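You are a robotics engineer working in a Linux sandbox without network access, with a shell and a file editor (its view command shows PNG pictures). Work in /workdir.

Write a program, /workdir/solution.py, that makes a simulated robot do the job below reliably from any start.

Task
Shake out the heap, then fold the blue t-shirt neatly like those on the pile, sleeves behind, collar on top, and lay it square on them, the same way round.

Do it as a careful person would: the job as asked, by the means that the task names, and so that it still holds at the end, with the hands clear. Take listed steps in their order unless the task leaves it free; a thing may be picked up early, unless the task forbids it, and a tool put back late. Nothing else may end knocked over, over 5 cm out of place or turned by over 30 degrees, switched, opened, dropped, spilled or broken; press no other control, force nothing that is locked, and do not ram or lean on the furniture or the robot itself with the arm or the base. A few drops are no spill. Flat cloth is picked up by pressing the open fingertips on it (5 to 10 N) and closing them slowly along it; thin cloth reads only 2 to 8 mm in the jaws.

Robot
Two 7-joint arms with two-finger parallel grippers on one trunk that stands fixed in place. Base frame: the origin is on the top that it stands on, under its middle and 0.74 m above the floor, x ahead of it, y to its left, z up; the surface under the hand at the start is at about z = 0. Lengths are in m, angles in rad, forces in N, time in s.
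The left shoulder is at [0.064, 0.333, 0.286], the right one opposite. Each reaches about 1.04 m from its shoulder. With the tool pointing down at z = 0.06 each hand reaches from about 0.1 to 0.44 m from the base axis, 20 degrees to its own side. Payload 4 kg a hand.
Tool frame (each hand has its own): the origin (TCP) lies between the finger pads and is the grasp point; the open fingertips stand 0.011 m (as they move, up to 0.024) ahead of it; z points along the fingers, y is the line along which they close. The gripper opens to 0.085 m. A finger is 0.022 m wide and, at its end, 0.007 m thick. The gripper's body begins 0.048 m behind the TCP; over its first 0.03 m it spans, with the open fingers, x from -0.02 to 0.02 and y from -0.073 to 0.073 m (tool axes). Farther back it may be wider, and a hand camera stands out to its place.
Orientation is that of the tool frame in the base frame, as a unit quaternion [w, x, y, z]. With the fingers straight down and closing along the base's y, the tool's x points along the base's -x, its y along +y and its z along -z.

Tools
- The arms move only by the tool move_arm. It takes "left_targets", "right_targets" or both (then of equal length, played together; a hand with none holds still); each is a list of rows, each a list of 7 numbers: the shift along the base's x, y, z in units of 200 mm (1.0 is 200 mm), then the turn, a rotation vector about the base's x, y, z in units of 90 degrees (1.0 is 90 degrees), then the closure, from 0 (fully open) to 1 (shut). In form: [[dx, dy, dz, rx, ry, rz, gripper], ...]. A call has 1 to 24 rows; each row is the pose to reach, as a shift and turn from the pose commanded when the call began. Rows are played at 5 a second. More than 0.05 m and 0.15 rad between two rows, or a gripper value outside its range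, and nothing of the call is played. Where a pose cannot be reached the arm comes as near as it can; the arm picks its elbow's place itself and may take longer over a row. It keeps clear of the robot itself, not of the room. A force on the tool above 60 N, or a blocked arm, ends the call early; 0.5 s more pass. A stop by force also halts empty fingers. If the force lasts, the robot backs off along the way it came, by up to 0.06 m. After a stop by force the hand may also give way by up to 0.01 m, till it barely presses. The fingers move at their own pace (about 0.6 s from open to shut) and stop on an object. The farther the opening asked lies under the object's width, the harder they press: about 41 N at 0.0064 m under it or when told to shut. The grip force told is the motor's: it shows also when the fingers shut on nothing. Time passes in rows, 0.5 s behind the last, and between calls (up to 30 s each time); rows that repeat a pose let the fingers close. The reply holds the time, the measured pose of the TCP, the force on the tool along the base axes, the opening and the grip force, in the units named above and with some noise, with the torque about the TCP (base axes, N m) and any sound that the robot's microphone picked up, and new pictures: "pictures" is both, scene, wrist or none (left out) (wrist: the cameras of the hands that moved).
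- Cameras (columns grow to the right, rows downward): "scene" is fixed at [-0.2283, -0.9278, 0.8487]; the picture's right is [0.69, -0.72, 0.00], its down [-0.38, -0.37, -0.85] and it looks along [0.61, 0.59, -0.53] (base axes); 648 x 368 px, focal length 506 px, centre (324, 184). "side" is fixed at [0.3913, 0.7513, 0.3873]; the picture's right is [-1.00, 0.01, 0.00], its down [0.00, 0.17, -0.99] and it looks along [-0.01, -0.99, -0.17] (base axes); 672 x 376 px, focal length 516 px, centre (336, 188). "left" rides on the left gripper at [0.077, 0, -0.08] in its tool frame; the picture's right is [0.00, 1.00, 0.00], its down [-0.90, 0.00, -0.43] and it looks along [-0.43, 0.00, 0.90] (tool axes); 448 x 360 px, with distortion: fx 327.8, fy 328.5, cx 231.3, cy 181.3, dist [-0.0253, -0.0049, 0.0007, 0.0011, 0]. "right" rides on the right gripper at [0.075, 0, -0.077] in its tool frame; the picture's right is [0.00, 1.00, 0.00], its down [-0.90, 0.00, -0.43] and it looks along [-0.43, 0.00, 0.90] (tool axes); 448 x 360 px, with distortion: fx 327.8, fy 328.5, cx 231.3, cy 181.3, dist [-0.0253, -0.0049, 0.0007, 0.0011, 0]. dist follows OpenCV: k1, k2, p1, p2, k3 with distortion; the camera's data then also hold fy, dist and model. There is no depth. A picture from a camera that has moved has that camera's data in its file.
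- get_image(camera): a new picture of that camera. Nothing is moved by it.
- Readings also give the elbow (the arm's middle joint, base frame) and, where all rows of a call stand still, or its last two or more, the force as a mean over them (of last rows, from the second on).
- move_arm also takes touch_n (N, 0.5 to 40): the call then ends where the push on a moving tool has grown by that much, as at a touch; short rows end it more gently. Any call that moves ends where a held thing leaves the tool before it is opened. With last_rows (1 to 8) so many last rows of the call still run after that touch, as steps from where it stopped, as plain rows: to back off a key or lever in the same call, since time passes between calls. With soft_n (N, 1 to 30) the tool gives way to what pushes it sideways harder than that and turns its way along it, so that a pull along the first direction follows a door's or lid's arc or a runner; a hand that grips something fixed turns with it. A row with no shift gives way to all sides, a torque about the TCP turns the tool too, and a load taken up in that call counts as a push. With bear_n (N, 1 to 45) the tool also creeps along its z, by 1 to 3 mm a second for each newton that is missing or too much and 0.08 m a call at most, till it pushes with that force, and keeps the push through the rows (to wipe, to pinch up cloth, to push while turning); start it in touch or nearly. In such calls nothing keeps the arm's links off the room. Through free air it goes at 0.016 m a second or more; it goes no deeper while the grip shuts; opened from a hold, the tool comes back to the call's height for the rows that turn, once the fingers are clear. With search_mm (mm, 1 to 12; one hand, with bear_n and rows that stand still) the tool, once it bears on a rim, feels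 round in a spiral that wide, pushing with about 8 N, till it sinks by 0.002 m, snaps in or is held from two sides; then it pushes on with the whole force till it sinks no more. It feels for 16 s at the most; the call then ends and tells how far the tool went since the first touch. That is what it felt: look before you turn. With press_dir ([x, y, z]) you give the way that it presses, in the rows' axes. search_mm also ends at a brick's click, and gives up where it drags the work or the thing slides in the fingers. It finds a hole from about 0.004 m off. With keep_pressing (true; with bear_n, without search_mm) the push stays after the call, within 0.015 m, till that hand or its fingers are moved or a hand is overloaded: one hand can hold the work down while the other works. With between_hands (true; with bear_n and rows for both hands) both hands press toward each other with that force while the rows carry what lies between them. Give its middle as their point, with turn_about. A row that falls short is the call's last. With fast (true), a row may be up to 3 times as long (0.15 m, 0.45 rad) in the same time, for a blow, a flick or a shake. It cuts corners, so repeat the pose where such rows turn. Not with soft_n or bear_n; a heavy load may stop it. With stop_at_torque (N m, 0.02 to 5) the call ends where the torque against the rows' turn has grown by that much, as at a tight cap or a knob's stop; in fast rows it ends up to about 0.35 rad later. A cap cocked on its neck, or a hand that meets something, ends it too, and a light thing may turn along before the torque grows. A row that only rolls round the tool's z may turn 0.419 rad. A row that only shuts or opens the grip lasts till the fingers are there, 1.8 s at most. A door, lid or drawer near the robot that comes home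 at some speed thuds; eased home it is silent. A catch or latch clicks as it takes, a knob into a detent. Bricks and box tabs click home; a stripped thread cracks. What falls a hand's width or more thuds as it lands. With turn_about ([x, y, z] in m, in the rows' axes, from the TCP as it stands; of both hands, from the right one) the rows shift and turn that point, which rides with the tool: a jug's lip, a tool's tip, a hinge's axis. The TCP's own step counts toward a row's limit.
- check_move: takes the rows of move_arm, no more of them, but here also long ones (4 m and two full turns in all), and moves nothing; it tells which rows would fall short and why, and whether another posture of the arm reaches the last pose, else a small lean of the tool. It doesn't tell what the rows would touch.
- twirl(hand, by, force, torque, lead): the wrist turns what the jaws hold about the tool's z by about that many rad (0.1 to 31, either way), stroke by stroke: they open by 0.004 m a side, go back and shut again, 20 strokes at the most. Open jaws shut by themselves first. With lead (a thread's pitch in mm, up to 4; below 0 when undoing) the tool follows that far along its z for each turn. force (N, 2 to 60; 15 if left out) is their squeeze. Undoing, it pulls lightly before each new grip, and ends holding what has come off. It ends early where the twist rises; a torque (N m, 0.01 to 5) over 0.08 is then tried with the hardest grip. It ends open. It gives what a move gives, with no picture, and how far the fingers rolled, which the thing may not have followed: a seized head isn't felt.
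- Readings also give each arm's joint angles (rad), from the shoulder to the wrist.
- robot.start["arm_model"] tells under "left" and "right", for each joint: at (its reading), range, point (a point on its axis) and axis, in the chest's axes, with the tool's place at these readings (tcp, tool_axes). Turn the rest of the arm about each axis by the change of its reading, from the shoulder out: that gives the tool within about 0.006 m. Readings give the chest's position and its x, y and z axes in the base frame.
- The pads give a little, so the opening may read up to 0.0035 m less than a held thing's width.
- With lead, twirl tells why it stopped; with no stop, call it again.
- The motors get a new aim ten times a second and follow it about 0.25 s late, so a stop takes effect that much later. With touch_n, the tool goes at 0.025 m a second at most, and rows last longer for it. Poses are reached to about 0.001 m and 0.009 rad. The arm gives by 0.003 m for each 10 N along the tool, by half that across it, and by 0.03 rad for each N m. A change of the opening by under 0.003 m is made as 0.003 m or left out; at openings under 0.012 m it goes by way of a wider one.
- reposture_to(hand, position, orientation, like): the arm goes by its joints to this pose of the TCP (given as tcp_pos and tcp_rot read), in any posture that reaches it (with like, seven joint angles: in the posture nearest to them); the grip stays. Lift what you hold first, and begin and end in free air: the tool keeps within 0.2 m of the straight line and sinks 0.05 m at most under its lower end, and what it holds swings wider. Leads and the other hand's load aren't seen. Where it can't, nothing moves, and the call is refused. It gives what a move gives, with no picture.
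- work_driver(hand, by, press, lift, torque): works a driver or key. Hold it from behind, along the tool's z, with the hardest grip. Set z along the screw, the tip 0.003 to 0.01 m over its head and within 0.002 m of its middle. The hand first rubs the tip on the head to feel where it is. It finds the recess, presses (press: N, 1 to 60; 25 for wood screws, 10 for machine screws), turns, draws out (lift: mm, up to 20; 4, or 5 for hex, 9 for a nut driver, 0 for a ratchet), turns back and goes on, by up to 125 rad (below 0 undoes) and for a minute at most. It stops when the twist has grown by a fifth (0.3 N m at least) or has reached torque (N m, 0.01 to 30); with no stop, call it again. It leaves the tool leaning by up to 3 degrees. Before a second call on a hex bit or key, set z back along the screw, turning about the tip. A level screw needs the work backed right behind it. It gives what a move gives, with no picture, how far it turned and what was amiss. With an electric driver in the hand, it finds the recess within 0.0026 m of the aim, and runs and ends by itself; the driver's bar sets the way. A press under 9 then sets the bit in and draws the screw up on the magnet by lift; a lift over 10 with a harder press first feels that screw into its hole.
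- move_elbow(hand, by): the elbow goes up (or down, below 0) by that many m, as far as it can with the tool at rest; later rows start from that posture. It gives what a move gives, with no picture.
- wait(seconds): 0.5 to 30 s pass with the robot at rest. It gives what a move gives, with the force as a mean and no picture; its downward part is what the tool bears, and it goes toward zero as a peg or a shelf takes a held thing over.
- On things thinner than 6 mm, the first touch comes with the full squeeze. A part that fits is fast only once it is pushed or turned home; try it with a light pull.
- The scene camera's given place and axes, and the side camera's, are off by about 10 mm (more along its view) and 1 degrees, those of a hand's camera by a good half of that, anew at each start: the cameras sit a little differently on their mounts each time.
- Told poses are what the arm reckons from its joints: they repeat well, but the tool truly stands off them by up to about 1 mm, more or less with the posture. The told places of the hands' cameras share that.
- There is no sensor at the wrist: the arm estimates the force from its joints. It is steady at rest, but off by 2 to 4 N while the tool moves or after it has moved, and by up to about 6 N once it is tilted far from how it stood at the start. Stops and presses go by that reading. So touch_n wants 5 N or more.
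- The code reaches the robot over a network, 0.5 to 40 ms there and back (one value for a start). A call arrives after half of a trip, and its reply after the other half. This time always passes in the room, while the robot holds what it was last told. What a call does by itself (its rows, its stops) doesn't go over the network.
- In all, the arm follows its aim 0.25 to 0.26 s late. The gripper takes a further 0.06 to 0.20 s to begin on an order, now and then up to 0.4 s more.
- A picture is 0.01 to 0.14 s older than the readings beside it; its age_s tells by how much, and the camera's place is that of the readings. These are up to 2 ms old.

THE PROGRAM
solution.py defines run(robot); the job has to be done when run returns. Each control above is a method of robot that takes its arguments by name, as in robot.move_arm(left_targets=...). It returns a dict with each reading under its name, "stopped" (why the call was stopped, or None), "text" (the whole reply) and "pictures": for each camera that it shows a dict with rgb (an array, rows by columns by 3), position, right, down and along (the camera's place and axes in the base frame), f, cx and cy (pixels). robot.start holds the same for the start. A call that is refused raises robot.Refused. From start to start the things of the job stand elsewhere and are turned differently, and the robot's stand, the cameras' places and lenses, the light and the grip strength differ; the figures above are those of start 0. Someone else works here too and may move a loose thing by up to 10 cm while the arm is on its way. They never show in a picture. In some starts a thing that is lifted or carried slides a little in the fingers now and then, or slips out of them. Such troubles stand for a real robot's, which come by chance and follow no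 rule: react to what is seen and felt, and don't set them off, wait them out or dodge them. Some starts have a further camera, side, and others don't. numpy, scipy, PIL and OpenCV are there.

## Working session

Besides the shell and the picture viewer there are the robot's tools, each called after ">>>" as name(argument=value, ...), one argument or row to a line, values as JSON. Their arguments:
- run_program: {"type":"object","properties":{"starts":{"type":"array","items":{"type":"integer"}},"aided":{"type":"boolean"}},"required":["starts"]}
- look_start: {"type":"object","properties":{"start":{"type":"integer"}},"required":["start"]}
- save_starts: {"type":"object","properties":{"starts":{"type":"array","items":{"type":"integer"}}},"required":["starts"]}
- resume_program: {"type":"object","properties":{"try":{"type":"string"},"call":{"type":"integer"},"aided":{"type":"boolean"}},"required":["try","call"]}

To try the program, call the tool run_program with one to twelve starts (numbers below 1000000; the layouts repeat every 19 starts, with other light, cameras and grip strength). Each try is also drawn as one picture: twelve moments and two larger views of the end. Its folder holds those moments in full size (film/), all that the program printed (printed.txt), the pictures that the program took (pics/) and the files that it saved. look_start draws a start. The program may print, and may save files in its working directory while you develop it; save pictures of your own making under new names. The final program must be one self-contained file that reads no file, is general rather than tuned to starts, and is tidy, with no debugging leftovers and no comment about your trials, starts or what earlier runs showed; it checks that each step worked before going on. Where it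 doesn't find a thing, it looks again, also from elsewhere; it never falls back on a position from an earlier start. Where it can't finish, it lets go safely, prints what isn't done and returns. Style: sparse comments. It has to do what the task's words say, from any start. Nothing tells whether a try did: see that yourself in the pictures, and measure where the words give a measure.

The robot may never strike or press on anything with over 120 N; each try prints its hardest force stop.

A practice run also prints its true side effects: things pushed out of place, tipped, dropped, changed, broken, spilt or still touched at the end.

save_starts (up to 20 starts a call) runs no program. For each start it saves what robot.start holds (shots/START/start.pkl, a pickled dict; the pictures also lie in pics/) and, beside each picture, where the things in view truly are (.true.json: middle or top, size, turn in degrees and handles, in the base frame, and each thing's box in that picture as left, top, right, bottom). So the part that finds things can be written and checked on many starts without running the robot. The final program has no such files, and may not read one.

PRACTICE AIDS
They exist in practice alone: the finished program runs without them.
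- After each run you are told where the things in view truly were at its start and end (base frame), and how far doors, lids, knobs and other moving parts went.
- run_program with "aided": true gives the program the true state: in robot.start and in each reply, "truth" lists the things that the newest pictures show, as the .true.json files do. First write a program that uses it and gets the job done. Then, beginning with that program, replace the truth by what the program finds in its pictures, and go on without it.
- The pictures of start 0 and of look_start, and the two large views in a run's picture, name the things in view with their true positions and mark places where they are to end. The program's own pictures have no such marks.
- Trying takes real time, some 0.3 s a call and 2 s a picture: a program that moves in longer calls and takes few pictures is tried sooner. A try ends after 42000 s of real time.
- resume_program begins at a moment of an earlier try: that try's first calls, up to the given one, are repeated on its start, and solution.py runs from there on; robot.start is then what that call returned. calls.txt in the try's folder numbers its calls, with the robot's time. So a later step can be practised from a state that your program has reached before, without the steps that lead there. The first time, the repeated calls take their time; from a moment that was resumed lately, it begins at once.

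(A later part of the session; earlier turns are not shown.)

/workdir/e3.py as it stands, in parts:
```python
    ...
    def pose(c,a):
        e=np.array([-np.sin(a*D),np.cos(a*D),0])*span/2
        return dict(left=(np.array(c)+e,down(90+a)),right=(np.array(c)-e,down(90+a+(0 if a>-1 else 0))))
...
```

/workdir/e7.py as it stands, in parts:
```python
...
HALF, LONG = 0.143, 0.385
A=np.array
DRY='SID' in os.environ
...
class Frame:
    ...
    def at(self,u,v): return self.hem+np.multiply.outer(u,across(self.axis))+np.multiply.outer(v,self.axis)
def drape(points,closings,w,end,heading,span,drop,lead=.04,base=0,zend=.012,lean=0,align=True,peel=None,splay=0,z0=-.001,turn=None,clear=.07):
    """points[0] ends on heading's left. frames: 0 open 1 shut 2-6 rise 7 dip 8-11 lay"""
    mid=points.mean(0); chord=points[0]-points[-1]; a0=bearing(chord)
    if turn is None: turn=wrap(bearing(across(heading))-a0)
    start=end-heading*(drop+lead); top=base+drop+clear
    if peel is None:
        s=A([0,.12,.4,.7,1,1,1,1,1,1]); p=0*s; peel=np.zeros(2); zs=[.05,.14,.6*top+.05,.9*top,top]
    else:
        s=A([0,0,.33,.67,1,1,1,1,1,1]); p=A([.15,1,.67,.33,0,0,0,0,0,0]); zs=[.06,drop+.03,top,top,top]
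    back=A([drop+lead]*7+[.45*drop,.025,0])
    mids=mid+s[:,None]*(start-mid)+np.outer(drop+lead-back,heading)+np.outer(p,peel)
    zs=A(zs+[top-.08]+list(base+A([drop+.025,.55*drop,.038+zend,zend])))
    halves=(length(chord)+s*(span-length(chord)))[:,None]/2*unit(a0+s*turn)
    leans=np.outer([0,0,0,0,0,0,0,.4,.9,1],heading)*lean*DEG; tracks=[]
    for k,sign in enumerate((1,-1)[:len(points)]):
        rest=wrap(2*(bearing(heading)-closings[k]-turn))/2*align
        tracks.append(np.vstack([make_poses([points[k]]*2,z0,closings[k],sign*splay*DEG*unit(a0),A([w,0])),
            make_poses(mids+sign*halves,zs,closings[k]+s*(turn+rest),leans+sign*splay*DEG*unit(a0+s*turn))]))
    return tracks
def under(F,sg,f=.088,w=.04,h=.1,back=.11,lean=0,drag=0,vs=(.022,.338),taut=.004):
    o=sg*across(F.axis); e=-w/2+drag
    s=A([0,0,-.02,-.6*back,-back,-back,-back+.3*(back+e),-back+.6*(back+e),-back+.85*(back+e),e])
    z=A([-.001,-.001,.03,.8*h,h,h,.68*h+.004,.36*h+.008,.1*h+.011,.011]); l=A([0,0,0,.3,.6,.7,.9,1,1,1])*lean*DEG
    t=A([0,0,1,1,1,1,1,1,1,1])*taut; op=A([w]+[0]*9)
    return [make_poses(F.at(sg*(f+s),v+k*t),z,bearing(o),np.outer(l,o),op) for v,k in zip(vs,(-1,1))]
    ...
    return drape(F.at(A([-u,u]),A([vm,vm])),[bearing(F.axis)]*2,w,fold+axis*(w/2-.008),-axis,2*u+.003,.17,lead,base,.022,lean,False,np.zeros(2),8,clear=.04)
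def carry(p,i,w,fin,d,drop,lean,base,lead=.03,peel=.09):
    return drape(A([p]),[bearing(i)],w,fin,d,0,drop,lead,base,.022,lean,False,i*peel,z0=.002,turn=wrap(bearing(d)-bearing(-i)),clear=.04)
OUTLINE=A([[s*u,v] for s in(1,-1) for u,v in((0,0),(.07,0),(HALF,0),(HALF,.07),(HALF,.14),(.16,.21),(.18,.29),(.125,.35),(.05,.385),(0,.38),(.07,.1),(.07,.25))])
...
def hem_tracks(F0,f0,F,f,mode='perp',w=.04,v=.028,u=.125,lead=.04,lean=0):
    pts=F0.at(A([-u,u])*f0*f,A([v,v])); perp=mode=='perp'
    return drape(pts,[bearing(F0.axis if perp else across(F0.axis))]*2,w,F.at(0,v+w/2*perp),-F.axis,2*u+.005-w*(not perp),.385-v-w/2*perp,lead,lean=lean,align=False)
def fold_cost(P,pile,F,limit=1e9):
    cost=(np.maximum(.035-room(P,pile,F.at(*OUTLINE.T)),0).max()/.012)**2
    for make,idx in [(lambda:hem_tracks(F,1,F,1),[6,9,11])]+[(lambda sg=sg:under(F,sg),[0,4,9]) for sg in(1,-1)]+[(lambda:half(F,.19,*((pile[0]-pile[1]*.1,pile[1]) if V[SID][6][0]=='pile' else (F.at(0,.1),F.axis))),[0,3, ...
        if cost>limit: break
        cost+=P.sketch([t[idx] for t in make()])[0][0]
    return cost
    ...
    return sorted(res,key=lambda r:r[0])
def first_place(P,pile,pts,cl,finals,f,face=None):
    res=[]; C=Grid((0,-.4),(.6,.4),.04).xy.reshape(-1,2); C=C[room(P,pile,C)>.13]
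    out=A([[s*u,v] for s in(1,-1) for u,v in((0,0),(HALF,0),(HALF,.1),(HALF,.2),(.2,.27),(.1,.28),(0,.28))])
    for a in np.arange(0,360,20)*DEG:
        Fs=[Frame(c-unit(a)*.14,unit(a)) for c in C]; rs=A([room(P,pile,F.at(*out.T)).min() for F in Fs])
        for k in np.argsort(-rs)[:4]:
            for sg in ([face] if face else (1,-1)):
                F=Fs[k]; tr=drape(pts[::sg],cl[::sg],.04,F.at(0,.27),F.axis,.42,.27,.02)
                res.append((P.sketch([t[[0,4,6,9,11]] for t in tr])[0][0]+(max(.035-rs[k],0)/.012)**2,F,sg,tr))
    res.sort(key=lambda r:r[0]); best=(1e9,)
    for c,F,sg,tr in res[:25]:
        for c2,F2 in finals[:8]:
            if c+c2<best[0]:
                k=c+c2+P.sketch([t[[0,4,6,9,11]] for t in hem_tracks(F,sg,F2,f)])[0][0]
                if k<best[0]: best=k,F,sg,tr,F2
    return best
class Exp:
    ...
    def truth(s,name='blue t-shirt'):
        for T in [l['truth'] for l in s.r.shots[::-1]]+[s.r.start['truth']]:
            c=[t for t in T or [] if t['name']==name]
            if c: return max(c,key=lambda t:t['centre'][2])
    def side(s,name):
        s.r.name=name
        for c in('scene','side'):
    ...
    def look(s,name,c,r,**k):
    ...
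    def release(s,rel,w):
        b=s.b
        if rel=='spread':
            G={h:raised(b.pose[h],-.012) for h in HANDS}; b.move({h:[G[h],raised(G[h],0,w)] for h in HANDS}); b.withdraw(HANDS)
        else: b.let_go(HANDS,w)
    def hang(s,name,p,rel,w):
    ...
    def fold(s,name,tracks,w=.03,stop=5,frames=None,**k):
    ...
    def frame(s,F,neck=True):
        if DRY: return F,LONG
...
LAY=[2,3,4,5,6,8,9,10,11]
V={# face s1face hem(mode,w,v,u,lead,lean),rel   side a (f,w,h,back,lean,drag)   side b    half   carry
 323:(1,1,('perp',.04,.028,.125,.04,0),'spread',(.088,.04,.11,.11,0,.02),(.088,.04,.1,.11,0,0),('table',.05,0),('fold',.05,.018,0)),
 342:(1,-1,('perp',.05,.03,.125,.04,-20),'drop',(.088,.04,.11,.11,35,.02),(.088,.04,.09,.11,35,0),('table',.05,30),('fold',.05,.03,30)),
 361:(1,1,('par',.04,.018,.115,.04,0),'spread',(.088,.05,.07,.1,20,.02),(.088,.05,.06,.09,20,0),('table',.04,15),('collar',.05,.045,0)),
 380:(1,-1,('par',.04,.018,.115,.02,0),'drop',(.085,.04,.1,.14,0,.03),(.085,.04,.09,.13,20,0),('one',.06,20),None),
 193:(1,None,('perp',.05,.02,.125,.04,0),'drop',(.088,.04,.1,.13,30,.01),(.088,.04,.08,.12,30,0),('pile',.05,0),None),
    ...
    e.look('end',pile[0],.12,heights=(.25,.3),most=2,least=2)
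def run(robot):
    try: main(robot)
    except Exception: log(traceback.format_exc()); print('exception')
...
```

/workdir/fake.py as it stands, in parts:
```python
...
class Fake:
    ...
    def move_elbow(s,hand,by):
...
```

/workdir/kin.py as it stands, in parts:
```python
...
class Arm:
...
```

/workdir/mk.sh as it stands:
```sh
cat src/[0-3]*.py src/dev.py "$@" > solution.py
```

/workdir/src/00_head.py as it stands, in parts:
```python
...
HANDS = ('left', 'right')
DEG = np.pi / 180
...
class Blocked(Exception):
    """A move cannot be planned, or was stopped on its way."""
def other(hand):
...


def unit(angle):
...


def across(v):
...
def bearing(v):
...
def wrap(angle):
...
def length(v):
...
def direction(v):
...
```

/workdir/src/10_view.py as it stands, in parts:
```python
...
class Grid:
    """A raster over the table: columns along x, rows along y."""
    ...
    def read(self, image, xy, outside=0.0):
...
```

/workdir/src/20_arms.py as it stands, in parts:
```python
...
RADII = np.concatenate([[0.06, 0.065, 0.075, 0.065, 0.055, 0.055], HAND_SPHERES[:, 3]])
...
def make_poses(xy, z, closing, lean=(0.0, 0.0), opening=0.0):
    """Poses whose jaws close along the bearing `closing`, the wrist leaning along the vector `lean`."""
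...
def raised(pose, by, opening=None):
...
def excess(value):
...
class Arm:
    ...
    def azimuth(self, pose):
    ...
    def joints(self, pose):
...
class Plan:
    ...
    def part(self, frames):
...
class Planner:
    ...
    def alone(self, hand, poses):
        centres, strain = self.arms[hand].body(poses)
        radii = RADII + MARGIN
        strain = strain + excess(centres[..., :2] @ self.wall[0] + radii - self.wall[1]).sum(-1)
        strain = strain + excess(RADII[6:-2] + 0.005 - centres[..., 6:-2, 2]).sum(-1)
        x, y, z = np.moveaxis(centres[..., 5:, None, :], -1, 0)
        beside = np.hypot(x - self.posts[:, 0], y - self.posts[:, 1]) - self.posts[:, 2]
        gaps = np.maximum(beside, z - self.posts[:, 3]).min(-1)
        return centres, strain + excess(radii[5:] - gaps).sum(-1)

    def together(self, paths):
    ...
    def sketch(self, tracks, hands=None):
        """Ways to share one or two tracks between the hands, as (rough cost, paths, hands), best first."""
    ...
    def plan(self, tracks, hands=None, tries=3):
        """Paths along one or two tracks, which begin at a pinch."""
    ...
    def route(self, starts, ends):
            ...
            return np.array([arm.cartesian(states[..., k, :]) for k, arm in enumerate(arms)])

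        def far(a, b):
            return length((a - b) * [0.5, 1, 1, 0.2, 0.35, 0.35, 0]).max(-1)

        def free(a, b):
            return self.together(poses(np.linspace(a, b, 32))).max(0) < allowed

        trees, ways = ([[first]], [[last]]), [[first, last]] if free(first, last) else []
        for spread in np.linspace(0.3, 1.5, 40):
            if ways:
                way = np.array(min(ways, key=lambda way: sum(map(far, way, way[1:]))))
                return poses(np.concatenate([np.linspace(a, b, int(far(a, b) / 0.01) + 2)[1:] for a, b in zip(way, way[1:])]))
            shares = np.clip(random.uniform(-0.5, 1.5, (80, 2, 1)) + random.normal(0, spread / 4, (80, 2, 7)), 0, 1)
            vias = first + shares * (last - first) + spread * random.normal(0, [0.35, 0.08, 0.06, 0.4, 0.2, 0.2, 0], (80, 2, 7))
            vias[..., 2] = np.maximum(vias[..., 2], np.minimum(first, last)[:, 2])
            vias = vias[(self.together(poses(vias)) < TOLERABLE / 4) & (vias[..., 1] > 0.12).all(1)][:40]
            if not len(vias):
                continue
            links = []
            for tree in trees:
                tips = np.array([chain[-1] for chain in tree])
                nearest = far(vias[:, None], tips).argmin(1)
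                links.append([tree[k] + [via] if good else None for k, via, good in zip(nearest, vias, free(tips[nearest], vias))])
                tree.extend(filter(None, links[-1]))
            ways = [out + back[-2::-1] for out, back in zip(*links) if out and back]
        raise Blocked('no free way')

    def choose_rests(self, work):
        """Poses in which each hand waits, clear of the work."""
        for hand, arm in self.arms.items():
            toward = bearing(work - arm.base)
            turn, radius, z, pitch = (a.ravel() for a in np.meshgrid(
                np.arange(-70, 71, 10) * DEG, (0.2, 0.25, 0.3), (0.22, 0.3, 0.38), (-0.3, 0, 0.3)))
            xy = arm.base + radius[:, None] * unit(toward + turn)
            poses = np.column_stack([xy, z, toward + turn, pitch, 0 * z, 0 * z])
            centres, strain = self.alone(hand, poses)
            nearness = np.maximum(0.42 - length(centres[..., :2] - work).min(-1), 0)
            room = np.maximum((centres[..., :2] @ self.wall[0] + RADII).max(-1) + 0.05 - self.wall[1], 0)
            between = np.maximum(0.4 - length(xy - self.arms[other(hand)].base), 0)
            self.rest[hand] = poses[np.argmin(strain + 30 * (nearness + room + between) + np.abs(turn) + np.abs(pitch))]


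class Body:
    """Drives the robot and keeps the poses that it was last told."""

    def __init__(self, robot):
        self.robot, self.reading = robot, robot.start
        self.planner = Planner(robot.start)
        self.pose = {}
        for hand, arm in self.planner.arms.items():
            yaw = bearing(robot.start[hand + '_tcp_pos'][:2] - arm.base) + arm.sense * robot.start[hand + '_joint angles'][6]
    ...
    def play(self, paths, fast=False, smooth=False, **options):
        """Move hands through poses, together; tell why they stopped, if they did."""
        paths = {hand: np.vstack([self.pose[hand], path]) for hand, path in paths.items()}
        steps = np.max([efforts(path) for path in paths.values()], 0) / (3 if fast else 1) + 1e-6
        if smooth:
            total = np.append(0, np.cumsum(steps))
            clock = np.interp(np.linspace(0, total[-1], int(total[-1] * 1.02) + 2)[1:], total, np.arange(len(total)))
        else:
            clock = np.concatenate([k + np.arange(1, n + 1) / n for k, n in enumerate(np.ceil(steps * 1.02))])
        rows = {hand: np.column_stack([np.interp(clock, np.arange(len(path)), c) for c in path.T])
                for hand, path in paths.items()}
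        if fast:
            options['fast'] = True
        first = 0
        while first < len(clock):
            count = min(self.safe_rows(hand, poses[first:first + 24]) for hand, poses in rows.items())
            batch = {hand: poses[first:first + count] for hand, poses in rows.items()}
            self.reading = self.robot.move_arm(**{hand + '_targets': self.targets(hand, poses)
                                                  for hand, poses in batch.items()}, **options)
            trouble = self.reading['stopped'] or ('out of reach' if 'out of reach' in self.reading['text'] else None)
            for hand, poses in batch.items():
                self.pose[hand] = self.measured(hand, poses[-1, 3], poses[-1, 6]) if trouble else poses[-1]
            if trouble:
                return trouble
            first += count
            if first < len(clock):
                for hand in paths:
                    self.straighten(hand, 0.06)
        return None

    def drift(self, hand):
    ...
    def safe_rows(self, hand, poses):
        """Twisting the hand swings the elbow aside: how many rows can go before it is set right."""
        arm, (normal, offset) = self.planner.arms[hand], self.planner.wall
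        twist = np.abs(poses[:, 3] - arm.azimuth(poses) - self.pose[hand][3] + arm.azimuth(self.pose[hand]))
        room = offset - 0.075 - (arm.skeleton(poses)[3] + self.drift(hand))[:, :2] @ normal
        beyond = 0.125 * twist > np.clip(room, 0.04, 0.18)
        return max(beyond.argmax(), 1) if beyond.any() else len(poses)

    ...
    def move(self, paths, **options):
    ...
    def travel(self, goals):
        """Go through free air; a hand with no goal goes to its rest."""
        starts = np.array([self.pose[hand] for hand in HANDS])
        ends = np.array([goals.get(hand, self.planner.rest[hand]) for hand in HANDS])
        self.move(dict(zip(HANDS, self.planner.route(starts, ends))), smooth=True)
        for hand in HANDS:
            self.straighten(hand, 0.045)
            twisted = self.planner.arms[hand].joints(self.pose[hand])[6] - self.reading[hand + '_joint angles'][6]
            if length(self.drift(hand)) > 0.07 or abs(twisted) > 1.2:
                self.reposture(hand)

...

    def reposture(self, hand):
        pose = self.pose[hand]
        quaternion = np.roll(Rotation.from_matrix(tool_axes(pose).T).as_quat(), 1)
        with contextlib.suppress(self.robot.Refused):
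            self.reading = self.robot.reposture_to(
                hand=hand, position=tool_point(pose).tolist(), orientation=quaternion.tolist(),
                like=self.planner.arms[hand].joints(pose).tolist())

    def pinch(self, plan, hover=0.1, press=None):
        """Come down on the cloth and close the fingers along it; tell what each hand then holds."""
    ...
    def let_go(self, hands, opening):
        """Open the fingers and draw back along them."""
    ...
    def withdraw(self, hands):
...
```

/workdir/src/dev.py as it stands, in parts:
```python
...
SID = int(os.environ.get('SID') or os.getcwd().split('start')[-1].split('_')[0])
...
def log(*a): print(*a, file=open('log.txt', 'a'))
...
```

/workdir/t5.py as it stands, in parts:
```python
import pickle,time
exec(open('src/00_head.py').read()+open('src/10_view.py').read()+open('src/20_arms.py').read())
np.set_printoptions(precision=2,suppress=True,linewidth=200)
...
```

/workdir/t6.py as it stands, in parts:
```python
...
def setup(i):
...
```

View /workdir/v/a.png

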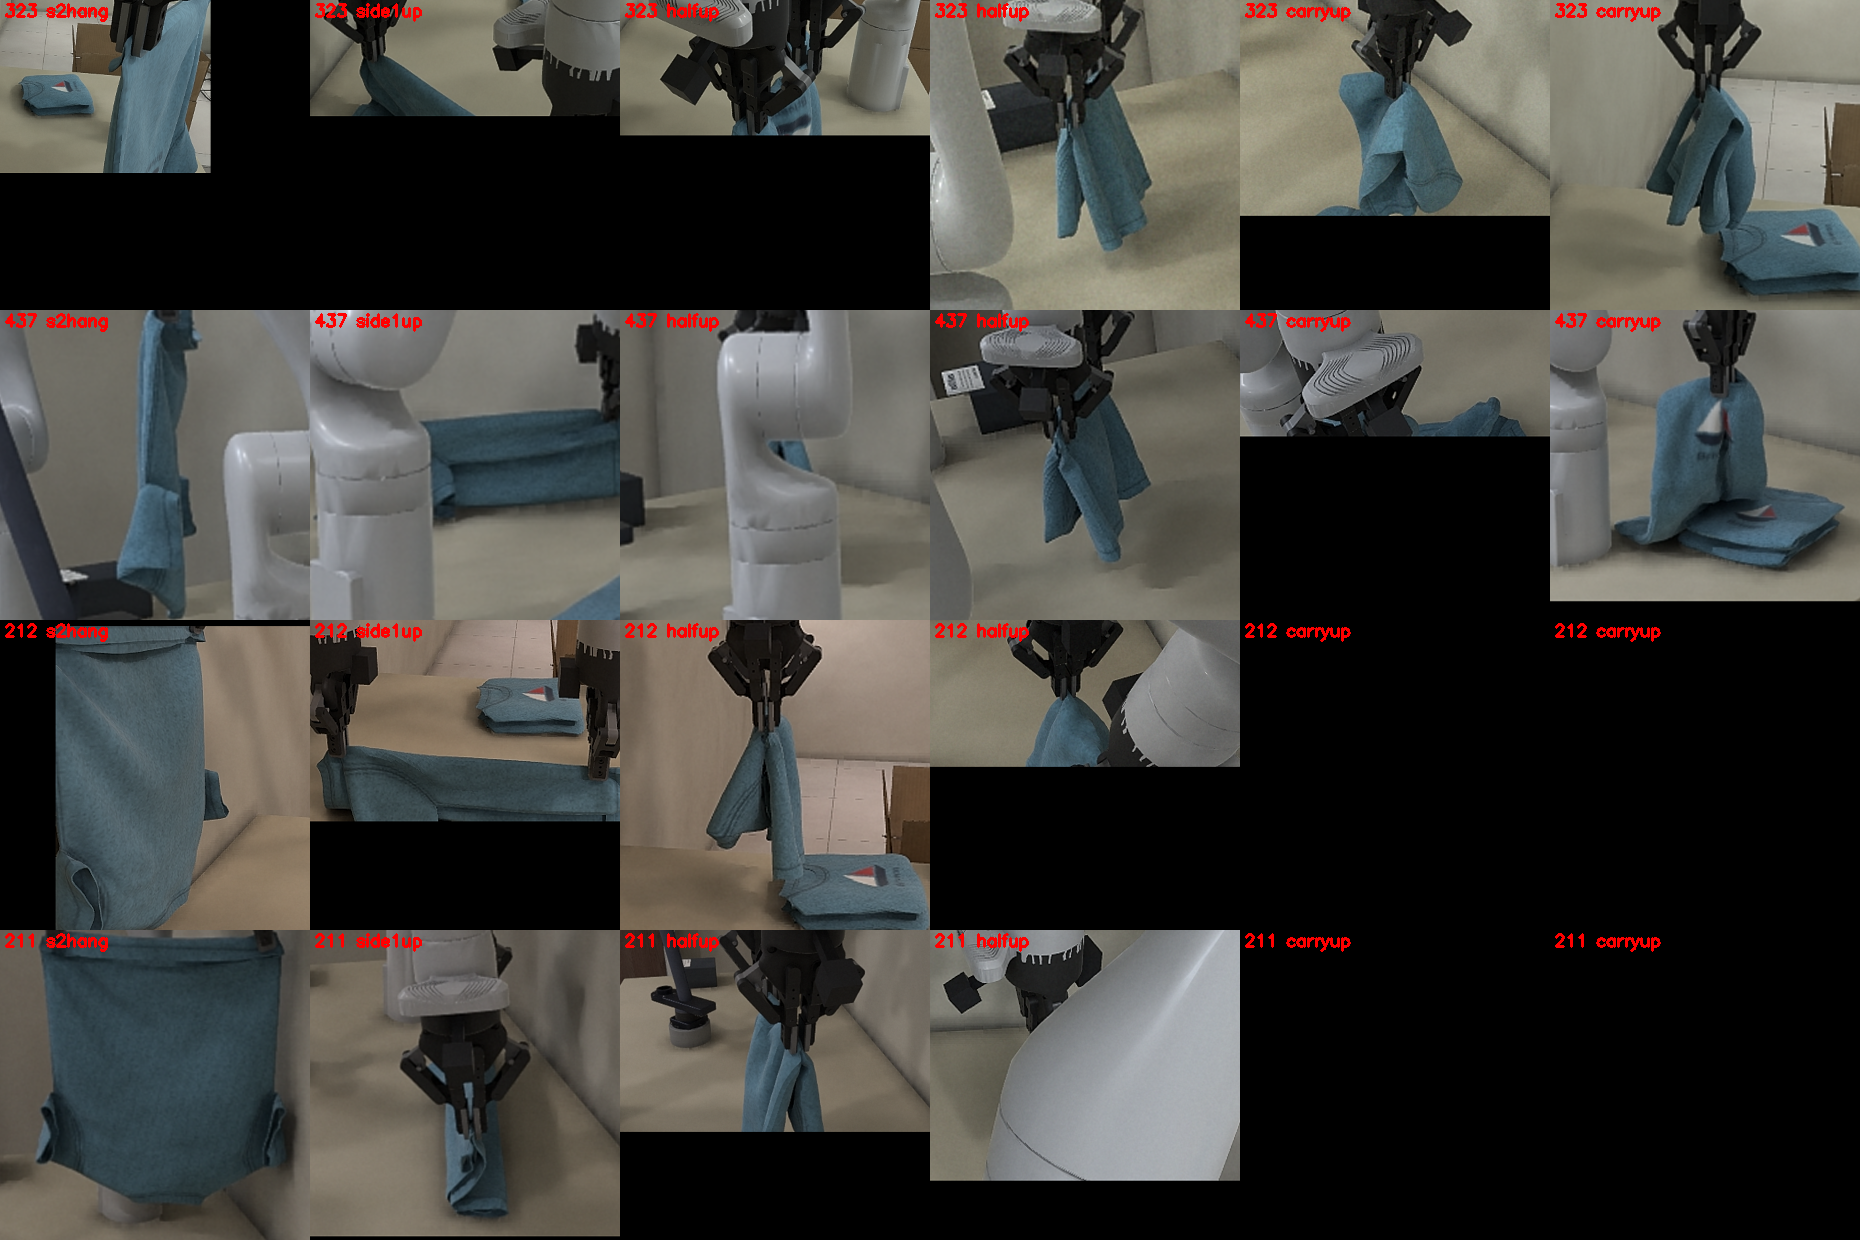

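View /workdir/v/b.png

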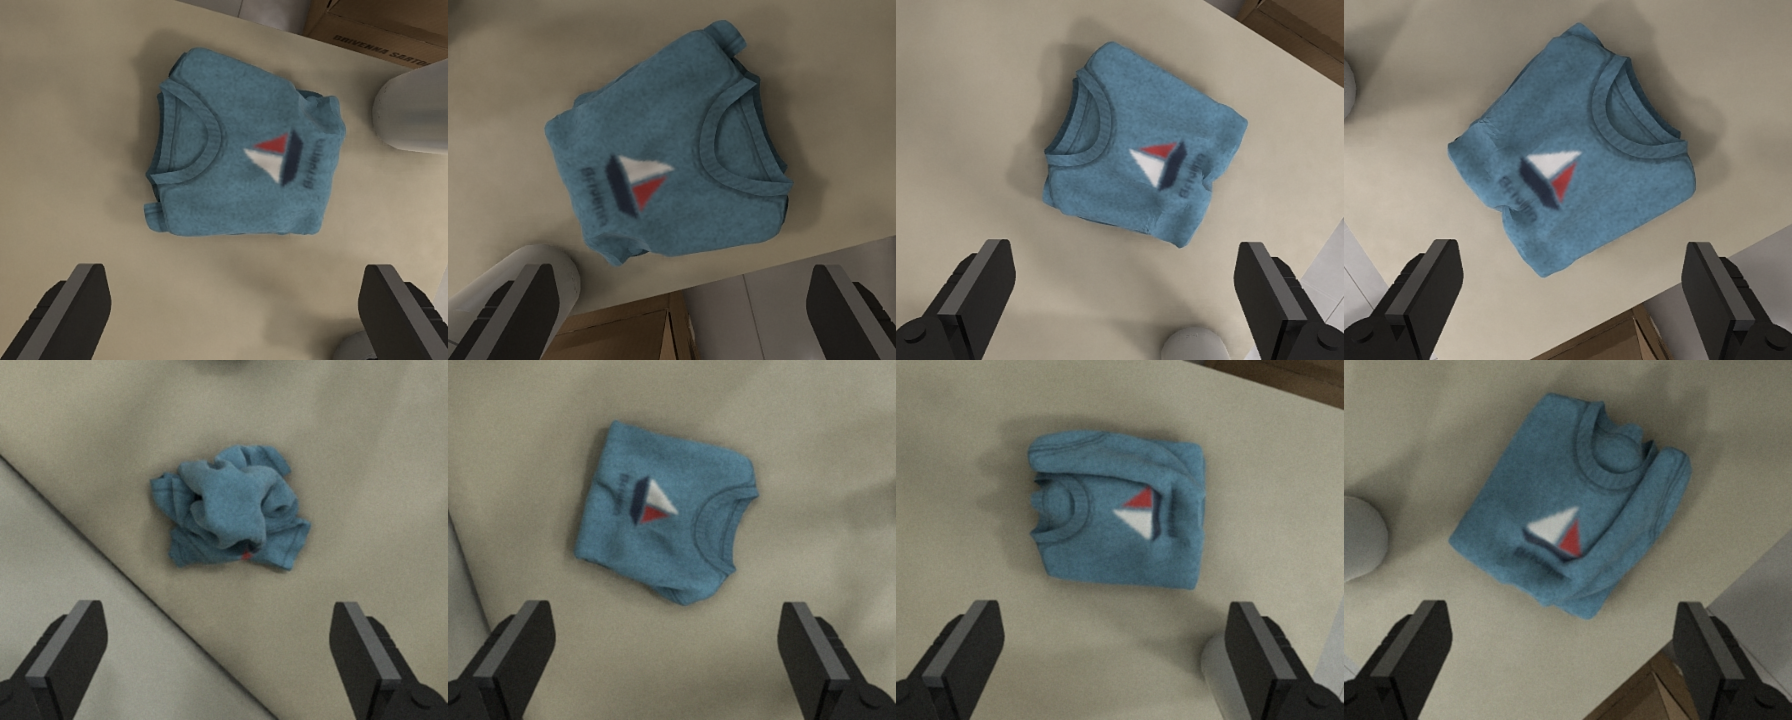

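```bash
cd /workdir; cat > t14.py <<'E'
import os; os.environ['SID']='323'
from t6 import *
exec(open('e7.py').read())
pit=np.arange(-10,51,10)*DEG; rol=np.arange(-30,41,10)*DEG
def best(P,mid,ax,z,u=.062):
    out={}
    for h,sg in (('left',1),('right',-1)):
        p,r,y=(a.ravel() for a in np.meshgrid(pit,rol,A([-12,0,12])*DEG))
        lean=np.outer(p,across(ax)*sg)-np.outer(r,ax); xy=mid+across(ax)*sg*u
        Q=make_poses(xy,z,bearing(ax)+y,lean); Q=np.vstack([Q,Q*[1,1,1,1,-1,-1,1]+np.eye(7)[3]*np.pi]); pr=np.tile((p/DEG/20)**2+(r/DEG/25)**2+(y/DEG/20)**2,2); info=np.tile(np.stack([p,r,y],1)/DEG,(2,1))
        az=P.arms[h].azimuth(Q); Q[:,3]=az+wrap(Q[:,3]-az)
        s=P.alone(h,Q)[1]; k=np.argsort(s+pr)[:45]; out[h]=Q[k],pr[k],info[k]
    s=P.together((out['left'][0][:,None],out['right'][0][None])); c=s+out['left'][1][:,None]+out['right'][1]
    i,j=np.unravel_index(c.argmin(),c.shape); return c[i,j],s[i,j],out['left'][2][i],out['right'][2][j]
for i in range(19):
    if i==6: continue
    b,P,(c,e)=setup(i); line='%2d'%i
    for dv,du in((0,0),(.04,.028),(.08,.056),(.12,.085),(.08,0),(.16,0)):
        m=c+e*(dv-.083)+across(e)*du
        a=best(P,m,e,.06); st=best(P,m+e*.18,e,.22)
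        line+=' | %3.0f/%3.0f'%(min(a[0],999),min(st[0],999))+(' L%s R%s S%s'%(a[2].astype(int),a[3].astype(int),st[2].astype(int)) if dv==0 else '')
    print(line)
E
python3 t14.py; grep "^#" runs/011_start232/log.txt | awk 'NR>78 && NR<92' | cut -c1-210
```

```text
 0 |   2/  2 L[ 20 -10   0] R[10 10  0] S[20 10  0] |   1/  1 |   1/  1 |   1/  1 |   2/  2 |   1/  2
 1 |   1/  0 L[ 10 -10   0] R[ 0 10  0] S[10  0  0] |   1/  0 |   0/  0 |   0/  0 |   0/  0 |   0/  1
 2 |   1/  0 L[ 10 -10   0] R[ 0 10  0] S[10  0  0] |   1/  0 |   0/  1 |   0/  1 |   0/  1 |   0/  1
 3 |   2/  0 L[10 10  0] R[  0 -29   0] S[10  0  0] |   1/  0 |   1/  0 |   0/  0 |   1/  0 |   0/  0
 4 |   1/  1 L[ 20 -10   0] R[0 0 0] S[20  0 12] |   1/  1 |   1/  1 |   1/  1 |   1/  2 |   1/  2
 5 |   1/  1 L[  0 -10   0] R[10 10  0] S[10  0  0] |   1/  0 |   1/  0 |   0/  0 |   1/  0 |   0/  0
 7 |   2/  4 L[29  0  0] R[10  0  0] S[40  0  0] |   2/  4 |   1/  3 |   1/  2 |   2/  4 |   3/  6
 8 |   1/  1 L[10  0 12] R[10 10  0] S[ 10 -10 -12] |   1/  1 |   1/  1 |   1/  1 |   1/  1 |   1/  1
 9 |   0/  1 L[10  0  0] R[10  0  0] S[10 10  0] |   0/  1 |   0/  1 |   0/  1 |   0/  1 |   1/  1
10 |   0/  1 L[10  0  0] R[10  0  0] S[10  0 12] |   0/  1 |   0/  1 |   0/  1 |   0/  1 |   1/  1
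11 |   1/  0 L[ 10 -10   0] R[ 0 10  0] S[10  0  0] |   1/  0 |   1/  0 |   0/  0 |   1/  0 |   0/  1
12 |   4/  4 L[40  0  0] R[0 0 0] S[40  0  0] |   2/  3 |   2/  3 |   2/  3 |   3/  4 |   2/  4
13 |   1/  2 L[ 10 -10  12] R[ 0 10  0] S[20 10  0] |   1/  1 |   1/  1 |   1/  1 |   1/  2 |   1/  1
14 |   1/  1 L[ 10 -10   0] R[ 0 10  0] S[10 10  0] |   1/  1 |   0/  1 |   0/  1 |   0/  1 |   1/  1
15 |   1/  7 L[20 10  0] R[0 0 0] S[40 40  0] |   2/  7 |   2/  9 |   2/ 29 |   2/ 74 |   5/922
16 |   1/  1 L[ 20 -10   0] R[0 0 0] S[20  0  0] |   1/  1 |   0/  1 |   0/  1 |   1/  1 |   1/  1
17 |   0/  1 L[10  0  0] R[10  0  0] S[10  0 12] |   0/  1 |   0/  1 |   1/  1 |   1/  1 |   1/  2
18 |   3/  2 L[ 29  10 -12] R[  0 -10   0] S[20  0 12] |  20/  2 |   2/  1 |   2/  1 |   2/  2 |   1/  2
#104 t=174.3 move_arm r2 1.1s/29 | l [0.255 0.042 0.124] F[1 2 2] w0.0304 q[ 1.8  0.4  0.7  2.2 -0.1  0.5  0.5] | r [ 0.278 -0.276  0.121] F[-1  1 -2] w0.0300 q[-2.2 -0.3 -2.3  2.3 -0.2  0.7 -1.6] 
#105 t=179.9 move_arm r18 5.6s/18 | l [-0.013  0.168  0.269] F[1 1 0] w0.0000 q[ 1.9 -0.2 -0.   2.2 -0.   1.2 -0.2] | r [ 0.308 -0.054  0.421] F[ 1  2 -2] w0.0756 q[-1.7 -0.3 -2.4  1.2  0.1  1.8 -1.6] 
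#106 t=181.4 move_elbo r0 1.5s/5 | r [ 0.309 -0.054  0.421] F[ 0  1 -2] w0.0756 q[-1.9 -0.3 -2.8  1.2  0.1  1.8 -1.7]  right hand out of reach, approached as far as the arm can: row 1
#107 t=182.7 move_arm r1 1.3s/4 | l [-0.024  0.184  0.275] F[1 1 0] w0.0021 q[ 1.9 -0.2 -0.2  2.1  0.   1.3 -0.4] | r [ 0.3   -0.055  0.431] F[0 0 0] w0.0788 q[-1.9 -0.3 -2.7  1.2  0.1  1.9 -1.7] 
#108 t=184.6 move_arm r7 1.9s/6 | l [-0.045  0.206  0.221] F[1 3 0] w0.0000 q[ 2.1 -0.2 -0.4  2.3  0.1  1.1 -0.3] | r [ 0.398 -0.077  0.45 ] F[ 1  4 -2] w0.0775 q[-1.9 -0.2 -2.5  1.3  0.1  1.5 -1. ] 
#109 t=185.8 move_arm r2 1.2s/4 | l [-0.1    0.138  0.245] F[1 2 2] w0.0000 q[ 2.  -0.1 -0.3  2.1 -0.   1.1  0. ] | r [ 0.318 -0.097  0.45 ] F[ 2  0 -2] w0.0851 q[-1.5 -0.1 -2.4  1.4  0.2  1.6 -1.4] 
#113 t=189.0 move_arm r10 3.2s/10 | l [-0.084  0.143  0.239] F[1 2 2] w0.0000 q[ 2.  -0.1 -0.3  2.2  0.1  1.   0.3] | r [ 0.379 -0.154  0.132] F[1 0 0] w0.0517 q[-2.3 -0.6 -2.5  1.8 -0.4  1.2 -0.2] 
#114 t=190.5 move_elbo r0 1.5s/5 | r [ 0.379 -0.154  0.132] F[ 1  1 -2] w0.0517 q[-2.5 -0.6 -2.9  1.8 -0.2  1.1 -0.4]  right hand out of reach, approached as far as the arm can: row 1
#115 t=191.8 move_arm r1 1.3s/4 | l [-0.067  0.131  0.236] F[0 2 1] w0.0040 q[ 2.1 -0.2 -0.1  2.3  0.   0.9  0.5] | r [ 0.366 -0.13   0.124] F[ 0  0 -1] w0.0517 q[-2.4 -0.6 -2.8  1.8 -0.3  1.1 -0.4] 
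#116 t=193.1 move_elbo r0 1.3s/3 | r [ 0.366 -0.13   0.124] F[-1  0 -2] w0.0517 q[-2.6 -0.6 -3.   1.8 -0.1  1.1 -0.6]  right hand out of reach, approached as far as the arm can: row 1
#117 t=194.4 move_arm r1 1.3s/4 | l [-0.04   0.116  0.236] F[2 1 1] w0.0101 q[ 2.2 -0.2  0.1  2.3  0.   0.9  0.7] | r [ 0.353 -0.085  0.123] F[0 2 0] w0.0517 q[-2.4 -0.6 -2.9  1.8 -0.2  1.1 -0.6] 
#118 t=195.7 move_arm r1 1.3s/3 | l [-0.013  0.103  0.237] F[0 0 1] w0.0160 q[ 2.3 -0.2  0.4  2.3  0.   0.9  1. ] | r [ 0.335 -0.043  0.121] F[ 0 -2 -2] w0.0517 q[-2.2 -0.6 -2.8  1.7 -0.3  1.1 -0.7] 
#119 t=196.9 move_elbo r0 1.2s/3 | r [ 0.335 -0.043  0.122] F[ 1  0 -2] w0.0517 q[-2.4 -0.6 -3.   1.7 -0.2  1.1 -0.8]  right hand out of reach, approached as far as the arm can: row 1
```

```bash
cd /workdir; python3 - <<'E'
s=open('src/20_arms.py').read()
s=s.replace("""        x, y, z = np.moveaxis(centres[..., 5:, None, :], -1, 0)
        beside = np.hypot(x - self.posts[:, 0], y - self.posts[:, 1]) - self.posts[:, 2]
        gaps = np.maximum(beside, z - self.posts[:, 3]).min(-1)
        return centres, strain + excess(radii[5:] - gaps).sum(-1)
""","""        x, y, z = np.moveaxis(centres[..., 2:, None, :], -1, 0)
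        beside = np.hypot(x - self.posts[:, 0], y - self.posts[:, 1]) - self.posts[:, 2]
        gaps = np.maximum(beside, z - self.posts[:, 3]).min(-1)
        return centres, strain + excess(np.minimum(radii[2:], 0.062) - gaps).sum(-1)
""")
s=s.replace("""        trees, ways = ([[first]], [[last]]), [[first, last]] if free(first, last) else []
        for spread in np.linspace(0.3, 1.5, 40):
            if ways:
                way = np.array(min(ways, key=lambda way: sum(map(far, way, way[1:]))))
                return poses(np.concatenate([np.linspace(a, b, int(far(a, b) / 0.01) + 2)[1:] for a, b in zip(way, way[1:])]))
""","""        def extent(way):
            return sum(map(far, way, way[1:]))

        trees, ways = ([[first]], [[last]]), [[first, last]] if free(first, last) else []
        for spread in np.linspace(0.3, 1.3, 50):
            if len(ways) > 25 or ways and min(map(extent, ways)) < (1 + spread) * far(first, last) + 0.1:
                break
""")
s=s.replace("""            ways = [out + back[-2::-1] for out, back in zip(*links) if out and back]
        raise Blocked('no free way')
""","""            ways += [out + back[-2::-1] for out, back in zip(*links) if out and back]
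        if not ways:
            raise Blocked('no free way')
        way = min(ways, key=extent)
        return poses(np.concatenate([np.linspace(a, b, int(far(a, b) / 0.01) + 2)[1:] for a, b in zip(way, way[1:])]))
""")
a=s.index('    def choose_rests'); b=s.index('class Body')
s=s[:a]+'''    def choose_rests(self, work):
        """Poses in which each hand waits, out of the camera's sight of the work."""
        for hand, arm in self.arms.items():
            toward = bearing(work - arm.base)
            turn, radius, z, pitch = (a.ravel() for a in np.meshgrid(
                np.arange(-70, 71, 10) * DEG, (0.22, 0.27, 0.32), (0.25, 0.33, 0.41), (-0.3, 0, 0.3)))
            xy = arm.base + radius[:, None] * unit(toward + turn)
            poses = np.column_stack([xy, z, toward + turn, pitch, 0 * z, 0 * z])
            centres, strain = self.alone(hand, poses)
            nearness = np.maximum(0.46 - 0.4 * np.minimum(centres[..., 2], 0.5) - length(centres[..., :2] - work), 0).max(-1)
            room = np.maximum((centres[..., :2] @ self.wall[0] + RADII).max(-1) + 0.05 - self.wall[1], 0)
            between = np.maximum(0.42 - length(xy - self.arms[other(hand)].base), 0)
            self.rest[hand] = poses[np.argmin(strain + 30 * (nearness + room + between) + 2 * np.abs(turn) + np.abs(pitch) - 3 * radius)]


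'''+s[b:]
s=s.replace("np.clip(room, 0.04, 0.18)","np.clip(room, 0.04, 0.13)")
s=s.replace("""                for hand in paths:
                    self.straighten(hand, 0.06)""","""                for hand in paths:
                    self.straighten(hand, 0.06, free=smooth)""")
a=s.index("            self.straighten(hand, 0.045)"); b=s.index("    def reposture(self")
s=s[:a]+'''            self.straighten(hand, 0.045, free=True)

    def straighten(self, hand, limit, free):
        """Bring an elbow that has drifted aside back up; an empty hand may go by its joints."""
        twisted = np.abs(self.planner.arms[hand].joints(self.pose[hand]) - self.reading[hand + '_joint angles'])
        if free and twisted[[2, 6]].max() > 0.7:
            self.reposture(hand)
        if length(self.drift(hand)) > limit:
            self.reading = self.robot.move_elbow(hand=hand, by=0.2)

'''+s[b:]
open('src/20_arms.py','w').write(s)

s=open('e7.py').read()
s=s.replace("splay=0,z0","splay=(0,0),z0").replace("sign*splay*DEG","sign*splay[k]*DEG")
a=s.index('def under('); b=s.index('def carry(')
s=s[:a]+'''def under(F,sg,h=.11,back=.11,e=.015,lean=0,f=(.08,.088),w=.04,vs=(.022,.338),taut=.004):
    o=sg*across(F.axis)
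    s=A([0,0,-.015,-.6*back,-back,-back,-back+.3*(back+e),-back+.6*(back+e),-back+.85*(back+e),e])
    z=A([-.001,-.001,.03,.8*h,h,h,.66*h+.004,.33*h+.008,.06*h+.011,.011]); l=A([0,0,0,.3,.6,.7,.9,1,1,1])*lean*DEG
    t=A([0,0,1,1,1,1,1,1,1,1])*taut; op=A([w]+[0]*9)
    return [make_poses(F.at(sg*(g+s),v+k*t),z,bearing(o),np.outer(l,o),op) for v,k,g in zip(vs,(-1,1),f)]
def half(F,fold,axis,splay=8,w=.05,lean=10,u=.06,lead=.03,vm=.181,base=.041):
    return drape(F.at(A([-u,u]),A([vm,vm])),[bearing(F.axis)]*2,w,fold+axis*(w/2-.003),-axis,2*u+.006,.175,lead,base,.022,lean,False,np.zeros(2),(8,splay),clear=.04)
'''+s[b:]
a=s.index('def fold_cost('); b=s.index('def first_place(')
s=s[:a]+'''SOFT=A([0,0,0,0,0,.02,.035,.01,0,0,0,0]*2)
def fold_cost(P,pile,F,last,limit=1e9):
    cost=(np.maximum(.03-SOFT-room(P,pile,F.at(*OUTLINE.T)),0).max()/.012)**2
    for make,idx,hands in [(lambda:last(F),[0,3,4,5,8,11],('right','left')),(lambda:hem_tracks(F,1,F,1),[6,9,11],None)]+[(lambda sg=sg:under(F,sg),[0,4,9],None) for sg in(1,-1)]:
        if cost>limit: break
        cost+=P.sketch([t[idx] for t in make()],hands)[0][0]
    return cost
def best_places(P,pile,last):
    res=[]
    C=Grid((0,-.4),(.6,.4),.03).xy.reshape(-1,2); C=C[room(P,pile,C)>.14]
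    for a in np.arange(0,360,15)*DEG:
        best=(min([40]+[r[0]+8 for r in res]),None)
        for c in sorted(C,key=lambda c:length(c-[.32,0]))[:70]:
            F=Frame(c-unit(a)*LONG/2,unit(a))
            if (room(P,pile,F.at(*OUTLINE.T))+SOFT).min()<-.002: continue
            k=fold_cost(P,pile,F,last,best[0])
            if k<best[0]: best=k,F
        if best[1]: res.append(best)
    return sorted(res,key=lambda r:r[0])
'''+s[b:]
s=s.replace("G={h:raised(b.pose[h],-.012) for h in HANDS}; b.move({h:[G[h],raised(G[h],0,w)] for h in HANDS}); b.withdraw(HANDS)",
 "G={h:raised(b.pose[h],-.012) for h in HANDS}; d=A([*s.heading*w/4,0,0,0,0,w/2]); b.move({h:[G[h],G[h]+d,G[h]+2*d] for h in HANDS}); b.withdraw(HANDS)")
a=s.index('V={'); b=s.index('def run(')
s=s[:a]+'''V={# hem(w,v)  side a (h,back,e,lean) side b  f   half(w,lean,u,lead)  short
 456:((.04,.028),(.13,.13,.01,0),(.11,.12,.025,0),(.08,.088),(.05,10,.06,.03),None),
 210:((.045,.03),(.13,.12,.005,20),(.11,.11,.02,20),(.075,.088),(.04,0,.06,.03),None),
 251:((.04,.022),(.15,.14,.01,0),(.115,.13,.035,0),(.088,.088),(.05,25,.065,.03),None),
 195:((.04,.034),(.12,.12,.015,0),(.1,.12,.025,0),(.072,.086),(.04,15,.06,.05),None),
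 216:((.04,.028),(.13,.13,.01,25),(.11,.12,.025,25),(.08,.088),(.05,10,.06,.02),None),
 198:((.05,.03),(.14,.13,0,0),(.12,.12,.02,0),(.08,.092),(.04,10,.065,.03),None),
 200:((.04,.028),(.13,.13,.01,10),(.1,.13,.03,10),(.075,.088),(.06,10,.06,.03),None),
 202:((.04,.025),(.14,.15,.02,0),(.11,.11,.015,0),(.085,.085),(.04,0,.06,.01),None),
 205:((.04,.028),(.13,.11,.01,0),(.11,.1,.025,0),(.08,.088),(.04,-10,.06,.01),None),
 208:((.04,.028),(.13,.13,.01,0),(.11,.12,.025,0),(.08,.088),(.05,0,.06,.03),('on',.09,.04)),
 475:((.045,.028),(.13,.13,.01,0),(.12,.13,.03,0),(.08,.088),(.05,10,.06,.03),('again',.1,0)),
 494:((.04,.028),(.13,.13,.01,0),(.11,.12,.025,0),(.078,.09),(.04,20,.06,.03),('on',.085,.06))}
def main(robot):
    e=Exp(robot); b=e.b; P=e.P; hem,sa,sb,ff,hf,short=V[SID]; f=1
    if not e.truth('folded blue t-shirt'): e.look('find',A([.35,-.4]),.15)
    p=e.truth('folded blue t-shirt'); pile=A(p['centre'][:2]),unit((p['yaw']+90)*DEG)
    e.look('pile',pile[0],.12,heights=(.22,.3),most=3,least=3)
    goal=pile[0]-pile[1]*.1; off=pile[1]*short[1]+across(pile[1])*short[2] if short else 0
    F=Frame(pile[0],pile[1]); cs=[P.sketch([t[[8,9,11]] for t in half(F,goal+off,pile[1],sp,*hf)],('right','left'))[0][0]+(sp/25)**2 for sp in(8,18,28)]
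    sp=(8,18,28)[np.argmin(cs)]; last=lambda F:half(F,goal+off,pile[1],sp,*hf); log('splay',A(cs))
    finals=best_places(P,pile,last); e.look('heap',A(e.truth()['centre'][:2]),.12,heights=(.28,.34),most=2,least=2); t=e.truth(); C=A(t['own_corners'])[:,:2]
    rot=bearing(C[3]-C[2])-bearing(A([.475-.518,-.155+.349])); tf=lambda q:C[2]+(q[0]-.518)*unit(rot)+(q[1]+.349)*across(unit(rot))
    cost,F1,sg,tracks,F=first_place(P,pile,A([tf((.465,-.158)),tf((.518,-.343))]),A([22*DEG,0])+rot,finals,f,1)
    log('cost %.1f'%cost,F1.at(0,.14),round(bearing(F1.axis)/DEG),F.at(0,.19),round(bearing(F.axis)/DEG)); P.choose_rests(F.at(0,LONG/2))
    p=e.plan('s1',tracks); e.pinch(p,hover=.13); e.hang('s1',p,'drop',.035); e.look('s1',F1.at(0,.14),.2,most=2,least=2)
    for attempt in range(3):
        F0=F1
        if not DRY:
            C=A(e.truth()['own_corners'])[:,:2]; F0=Frame(C[:2].mean(0),across(direction(C[1]-C[0]))*sg)
        p=e.plan('s2',hem_tracks(F0,sg,F,f,'perp',*hem))
        if min(e.pinch(p))>.0006: break
        b.let_go(HANDS,.04); e.look('retry',F1.at(0,.14),.2,most=1); hem=(.05,.035,.12)
    e.heading=-F.axis; e.hang('s2',p,'spread',hem[0]); e.look('s2',F.at(0,.19),.22,most=2,least=2)
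    F,L=e.frame(F); log('F',F,L)
    if not DRY and e.truth()['lies_open']<.7: return
    for k,(sg,par) in enumerate(((-1,sa),(1,sb))):
        if k and not DRY:
            t=e.truth(); c=A(t['own_corners'])[0,:2]; n=A(t['neck'][:2])
            ax=unit(bearing(n-c)+np.arcsin(HALF/length(n-c))); F=Frame(c-across(ax)*HALF,ax); log('F',F)
        e.fold('side%d'%k,under(F,sg,*par,f=ff,vs=(.022,L-.047))); e.look('side%d'%k,F.at(0,.19),.2,most=1)
    if not DRY:
        K=A(e.truth()['corners'])[:,:2]; K=K[np.argsort((K-F.hem)@F.axis)]; m=K[:2].mean(0); F=Frame(m,direction(A(e.truth()['neck'][:2])-m))
    log('F',F); p=e.plan('half',last(F),hands=('right','left')); e.pinch(p)
    b.move(p.part(LAY[:5])); e.side('halfup'); b.move(p.part(LAY[5:])); e.side('halfheld')
    if short and short[0]=='on':
        b.let_go(['left'],.035); q=b.pose['right']; b.move({'right':[q+A([*(-off*k),0,0,0,0,0]) for k in(.33,.67,1)]}); b.let_go(['right'],.035)
    else: b.let_go(HANDS,.035)
    if short and short[0]=='again':
        e.look('half',pile[0]+off,.12,heights=(.25,.3),most=1); d=pile[1]; w=.05; q=goal+off+d*.032
        tr=make_poses([q,q,q-d*.02,q-off*.6,q-off+d*.01],A([.043,.043,.062,.062,.06]),bearing(d),opening=A([w,0,0,0,0]))
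        e.fold('carry',[tr],.045,3,hands=('right',))
    e.look('end',pile[0],.12,heights=(.25,.3),most=2,least=2)
'''+s[b:]
open('e8.py','w').write(s)
E
sh mk.sh e8.py; S="456 210 251 195 216 198 200 202 205 208 475 494"; python3 fake.py 456 210 251 195 216 198 2>&1 | cut -c1-200 & python3 fake.py 200 202 205 208 475 494 | cut -c1-200; wait; for s in $S; do echo "== $s $(grep -h '^splay\|^cost' /tmp/dry/$s/log.txt | tr '\n' ' ')"; grep -h "PLAN" /tmp/dry/$s/log.txt | awk '$6>1.5' | cut -c1-120; grep -A9 Traceback /tmp/dry/$s/log.txt | tail -3; done
```

```text
456 0 sim 157 s cpu 13 {'lj7': (0.09, 119)} []
210 1 sim 147 s cpu 6 {} ['s1 0. -11. -11. 18. 0. 21. -25.]']
251 4 sim 138 s cpu 11 {'rj7': (0.26, 92)} []
195 5 sim 134 s cpu 8 {'rj4': (0.01, 58)} []
216 7 sim 156 s cpu 13 {} []
198 8 sim 152 s cpu 8 {} []
200 10 sim 134 s cpu 6 {} []
202 12 sim 160 s cpu 11 {'rj7': (0.09, 75)} ['s1 0. 0. 0. 19. 0. 0. -0.]']
205 15 sim 159 s cpu 16 {} ['s1 0. -7. -11. 22. 0. 0. -0.]']
208 18 sim 156 s cpu 16 {'lj7': (0.09, 115)} []
475 0 sim 173 s cpu 15 {'lj7': (0.09, 119)} []
494 0 sim 162 s cpu 13 {'lj7': (0.08, 119)} []
== 456 splay [7.115 8.531 3.069] cost 2.6 [0.36 0.  ] 0 [0.327 0.02 ] 0 
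== 210 splay [4.792 4.771 1.254] cost 24.6 [0.28 0.  ] 80 [0.271 0.018] 120 
PLAN s1 ('left', 'right') cost 5.8 strain 3.5 pitch [ 12.   0. -11. -11.  18.   0.  21. -25.]
== 251 splay [25.18  15.841 15.42 ] cost 6.0 [ 0.36 -0.08] 60 [ 0.301 -0.102] 105 
PLAN side1 ('right', 'left') cost 2.0 strain 0.1 pitch [  0.   0.   3. -10. -22.   0.  -2.  15.]
== 195 splay [ 6.173 20.28  15.722] cost 16.7 [0.28 0.  ] 20 [ 0.238 -0.072] 45 
PLAN side0 ('right', 'left') cost 2.7 strain 0.0 pitch [ 0.  0.  0.  0. 21.  0. 21. -0.]
PLAN side1 ('right', 'left') cost 1.6 strain 0.0 pitch [ 0.  0.  0.  0. 15.  0.  9. -3.]
== 216 splay [9.308 3.241 2.162] cost 10.6 [ 0.32 -0.16] 40 [ 0.33  -0.133] 90 
PLAN side1 ('right', 'left') cost 4.8 strain 0.1 pitch [ 0.  0.  0. 25. 23.  0. 21.  7.]
== 198 splay [11.923  4.527  1.708] cost 6.0 [ 0.36 -0.04] 60 [ 0.301 -0.012] 120 
== 200 splay [8.373 4.962 1.254] cost 16.5 [0.32 0.04] 40 [0.271 0.018] 120 
== 202 splay [5.558 4.098 2.627] cost 19.2 [ 0.32 -0.12] 60 [ 0.329 -0.162] 60 
PLAN s1 ('left', 'right') cost 3.7 strain 3.6 pitch [12.  0.  0.  0. 19.  0.  0. -0.]
PLAN side1 ('right', 'left') cost 3.3 strain 0.0 pitch [ 0.  0.  0.  0. 25.  0. 22. 12.]
== 205 splay [44.432 35.397 29.244] cost 12.4 [0.32 0.  ] 80 [ 0.361 -0.042] 105 
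PLAN s1 ('left', 'right') cost 5.2 strain 3.5 pitch [ 16.   0.  -7. -11.  22.   0.   0.  -0.]
PLAN half ('right', 'left') cost 4.0 strain 0.2 pitch [-29.  -0. -36.  -2.   9.   0.   8. -10.]
== 208 splay [17.261 14.114  7.247] cost 5.5 [0.36 0.  ] 0 [0.327 0.02 ] 0 
== 475 splay [5.473 7.065 1.254] cost 1.7 [0.36 0.  ] 0 [0.327 0.02 ] 0 
PLAN carry ('right',) cost 0.0 strain 0.0 pitch [ 0.  0.  0.  0. -0.  0. -3.  1.]
== 494 splay [9.853 8.906 1.708] cost 1.9 [0.36 0.  ] 0 [0.327 0.02 ] 0 
```

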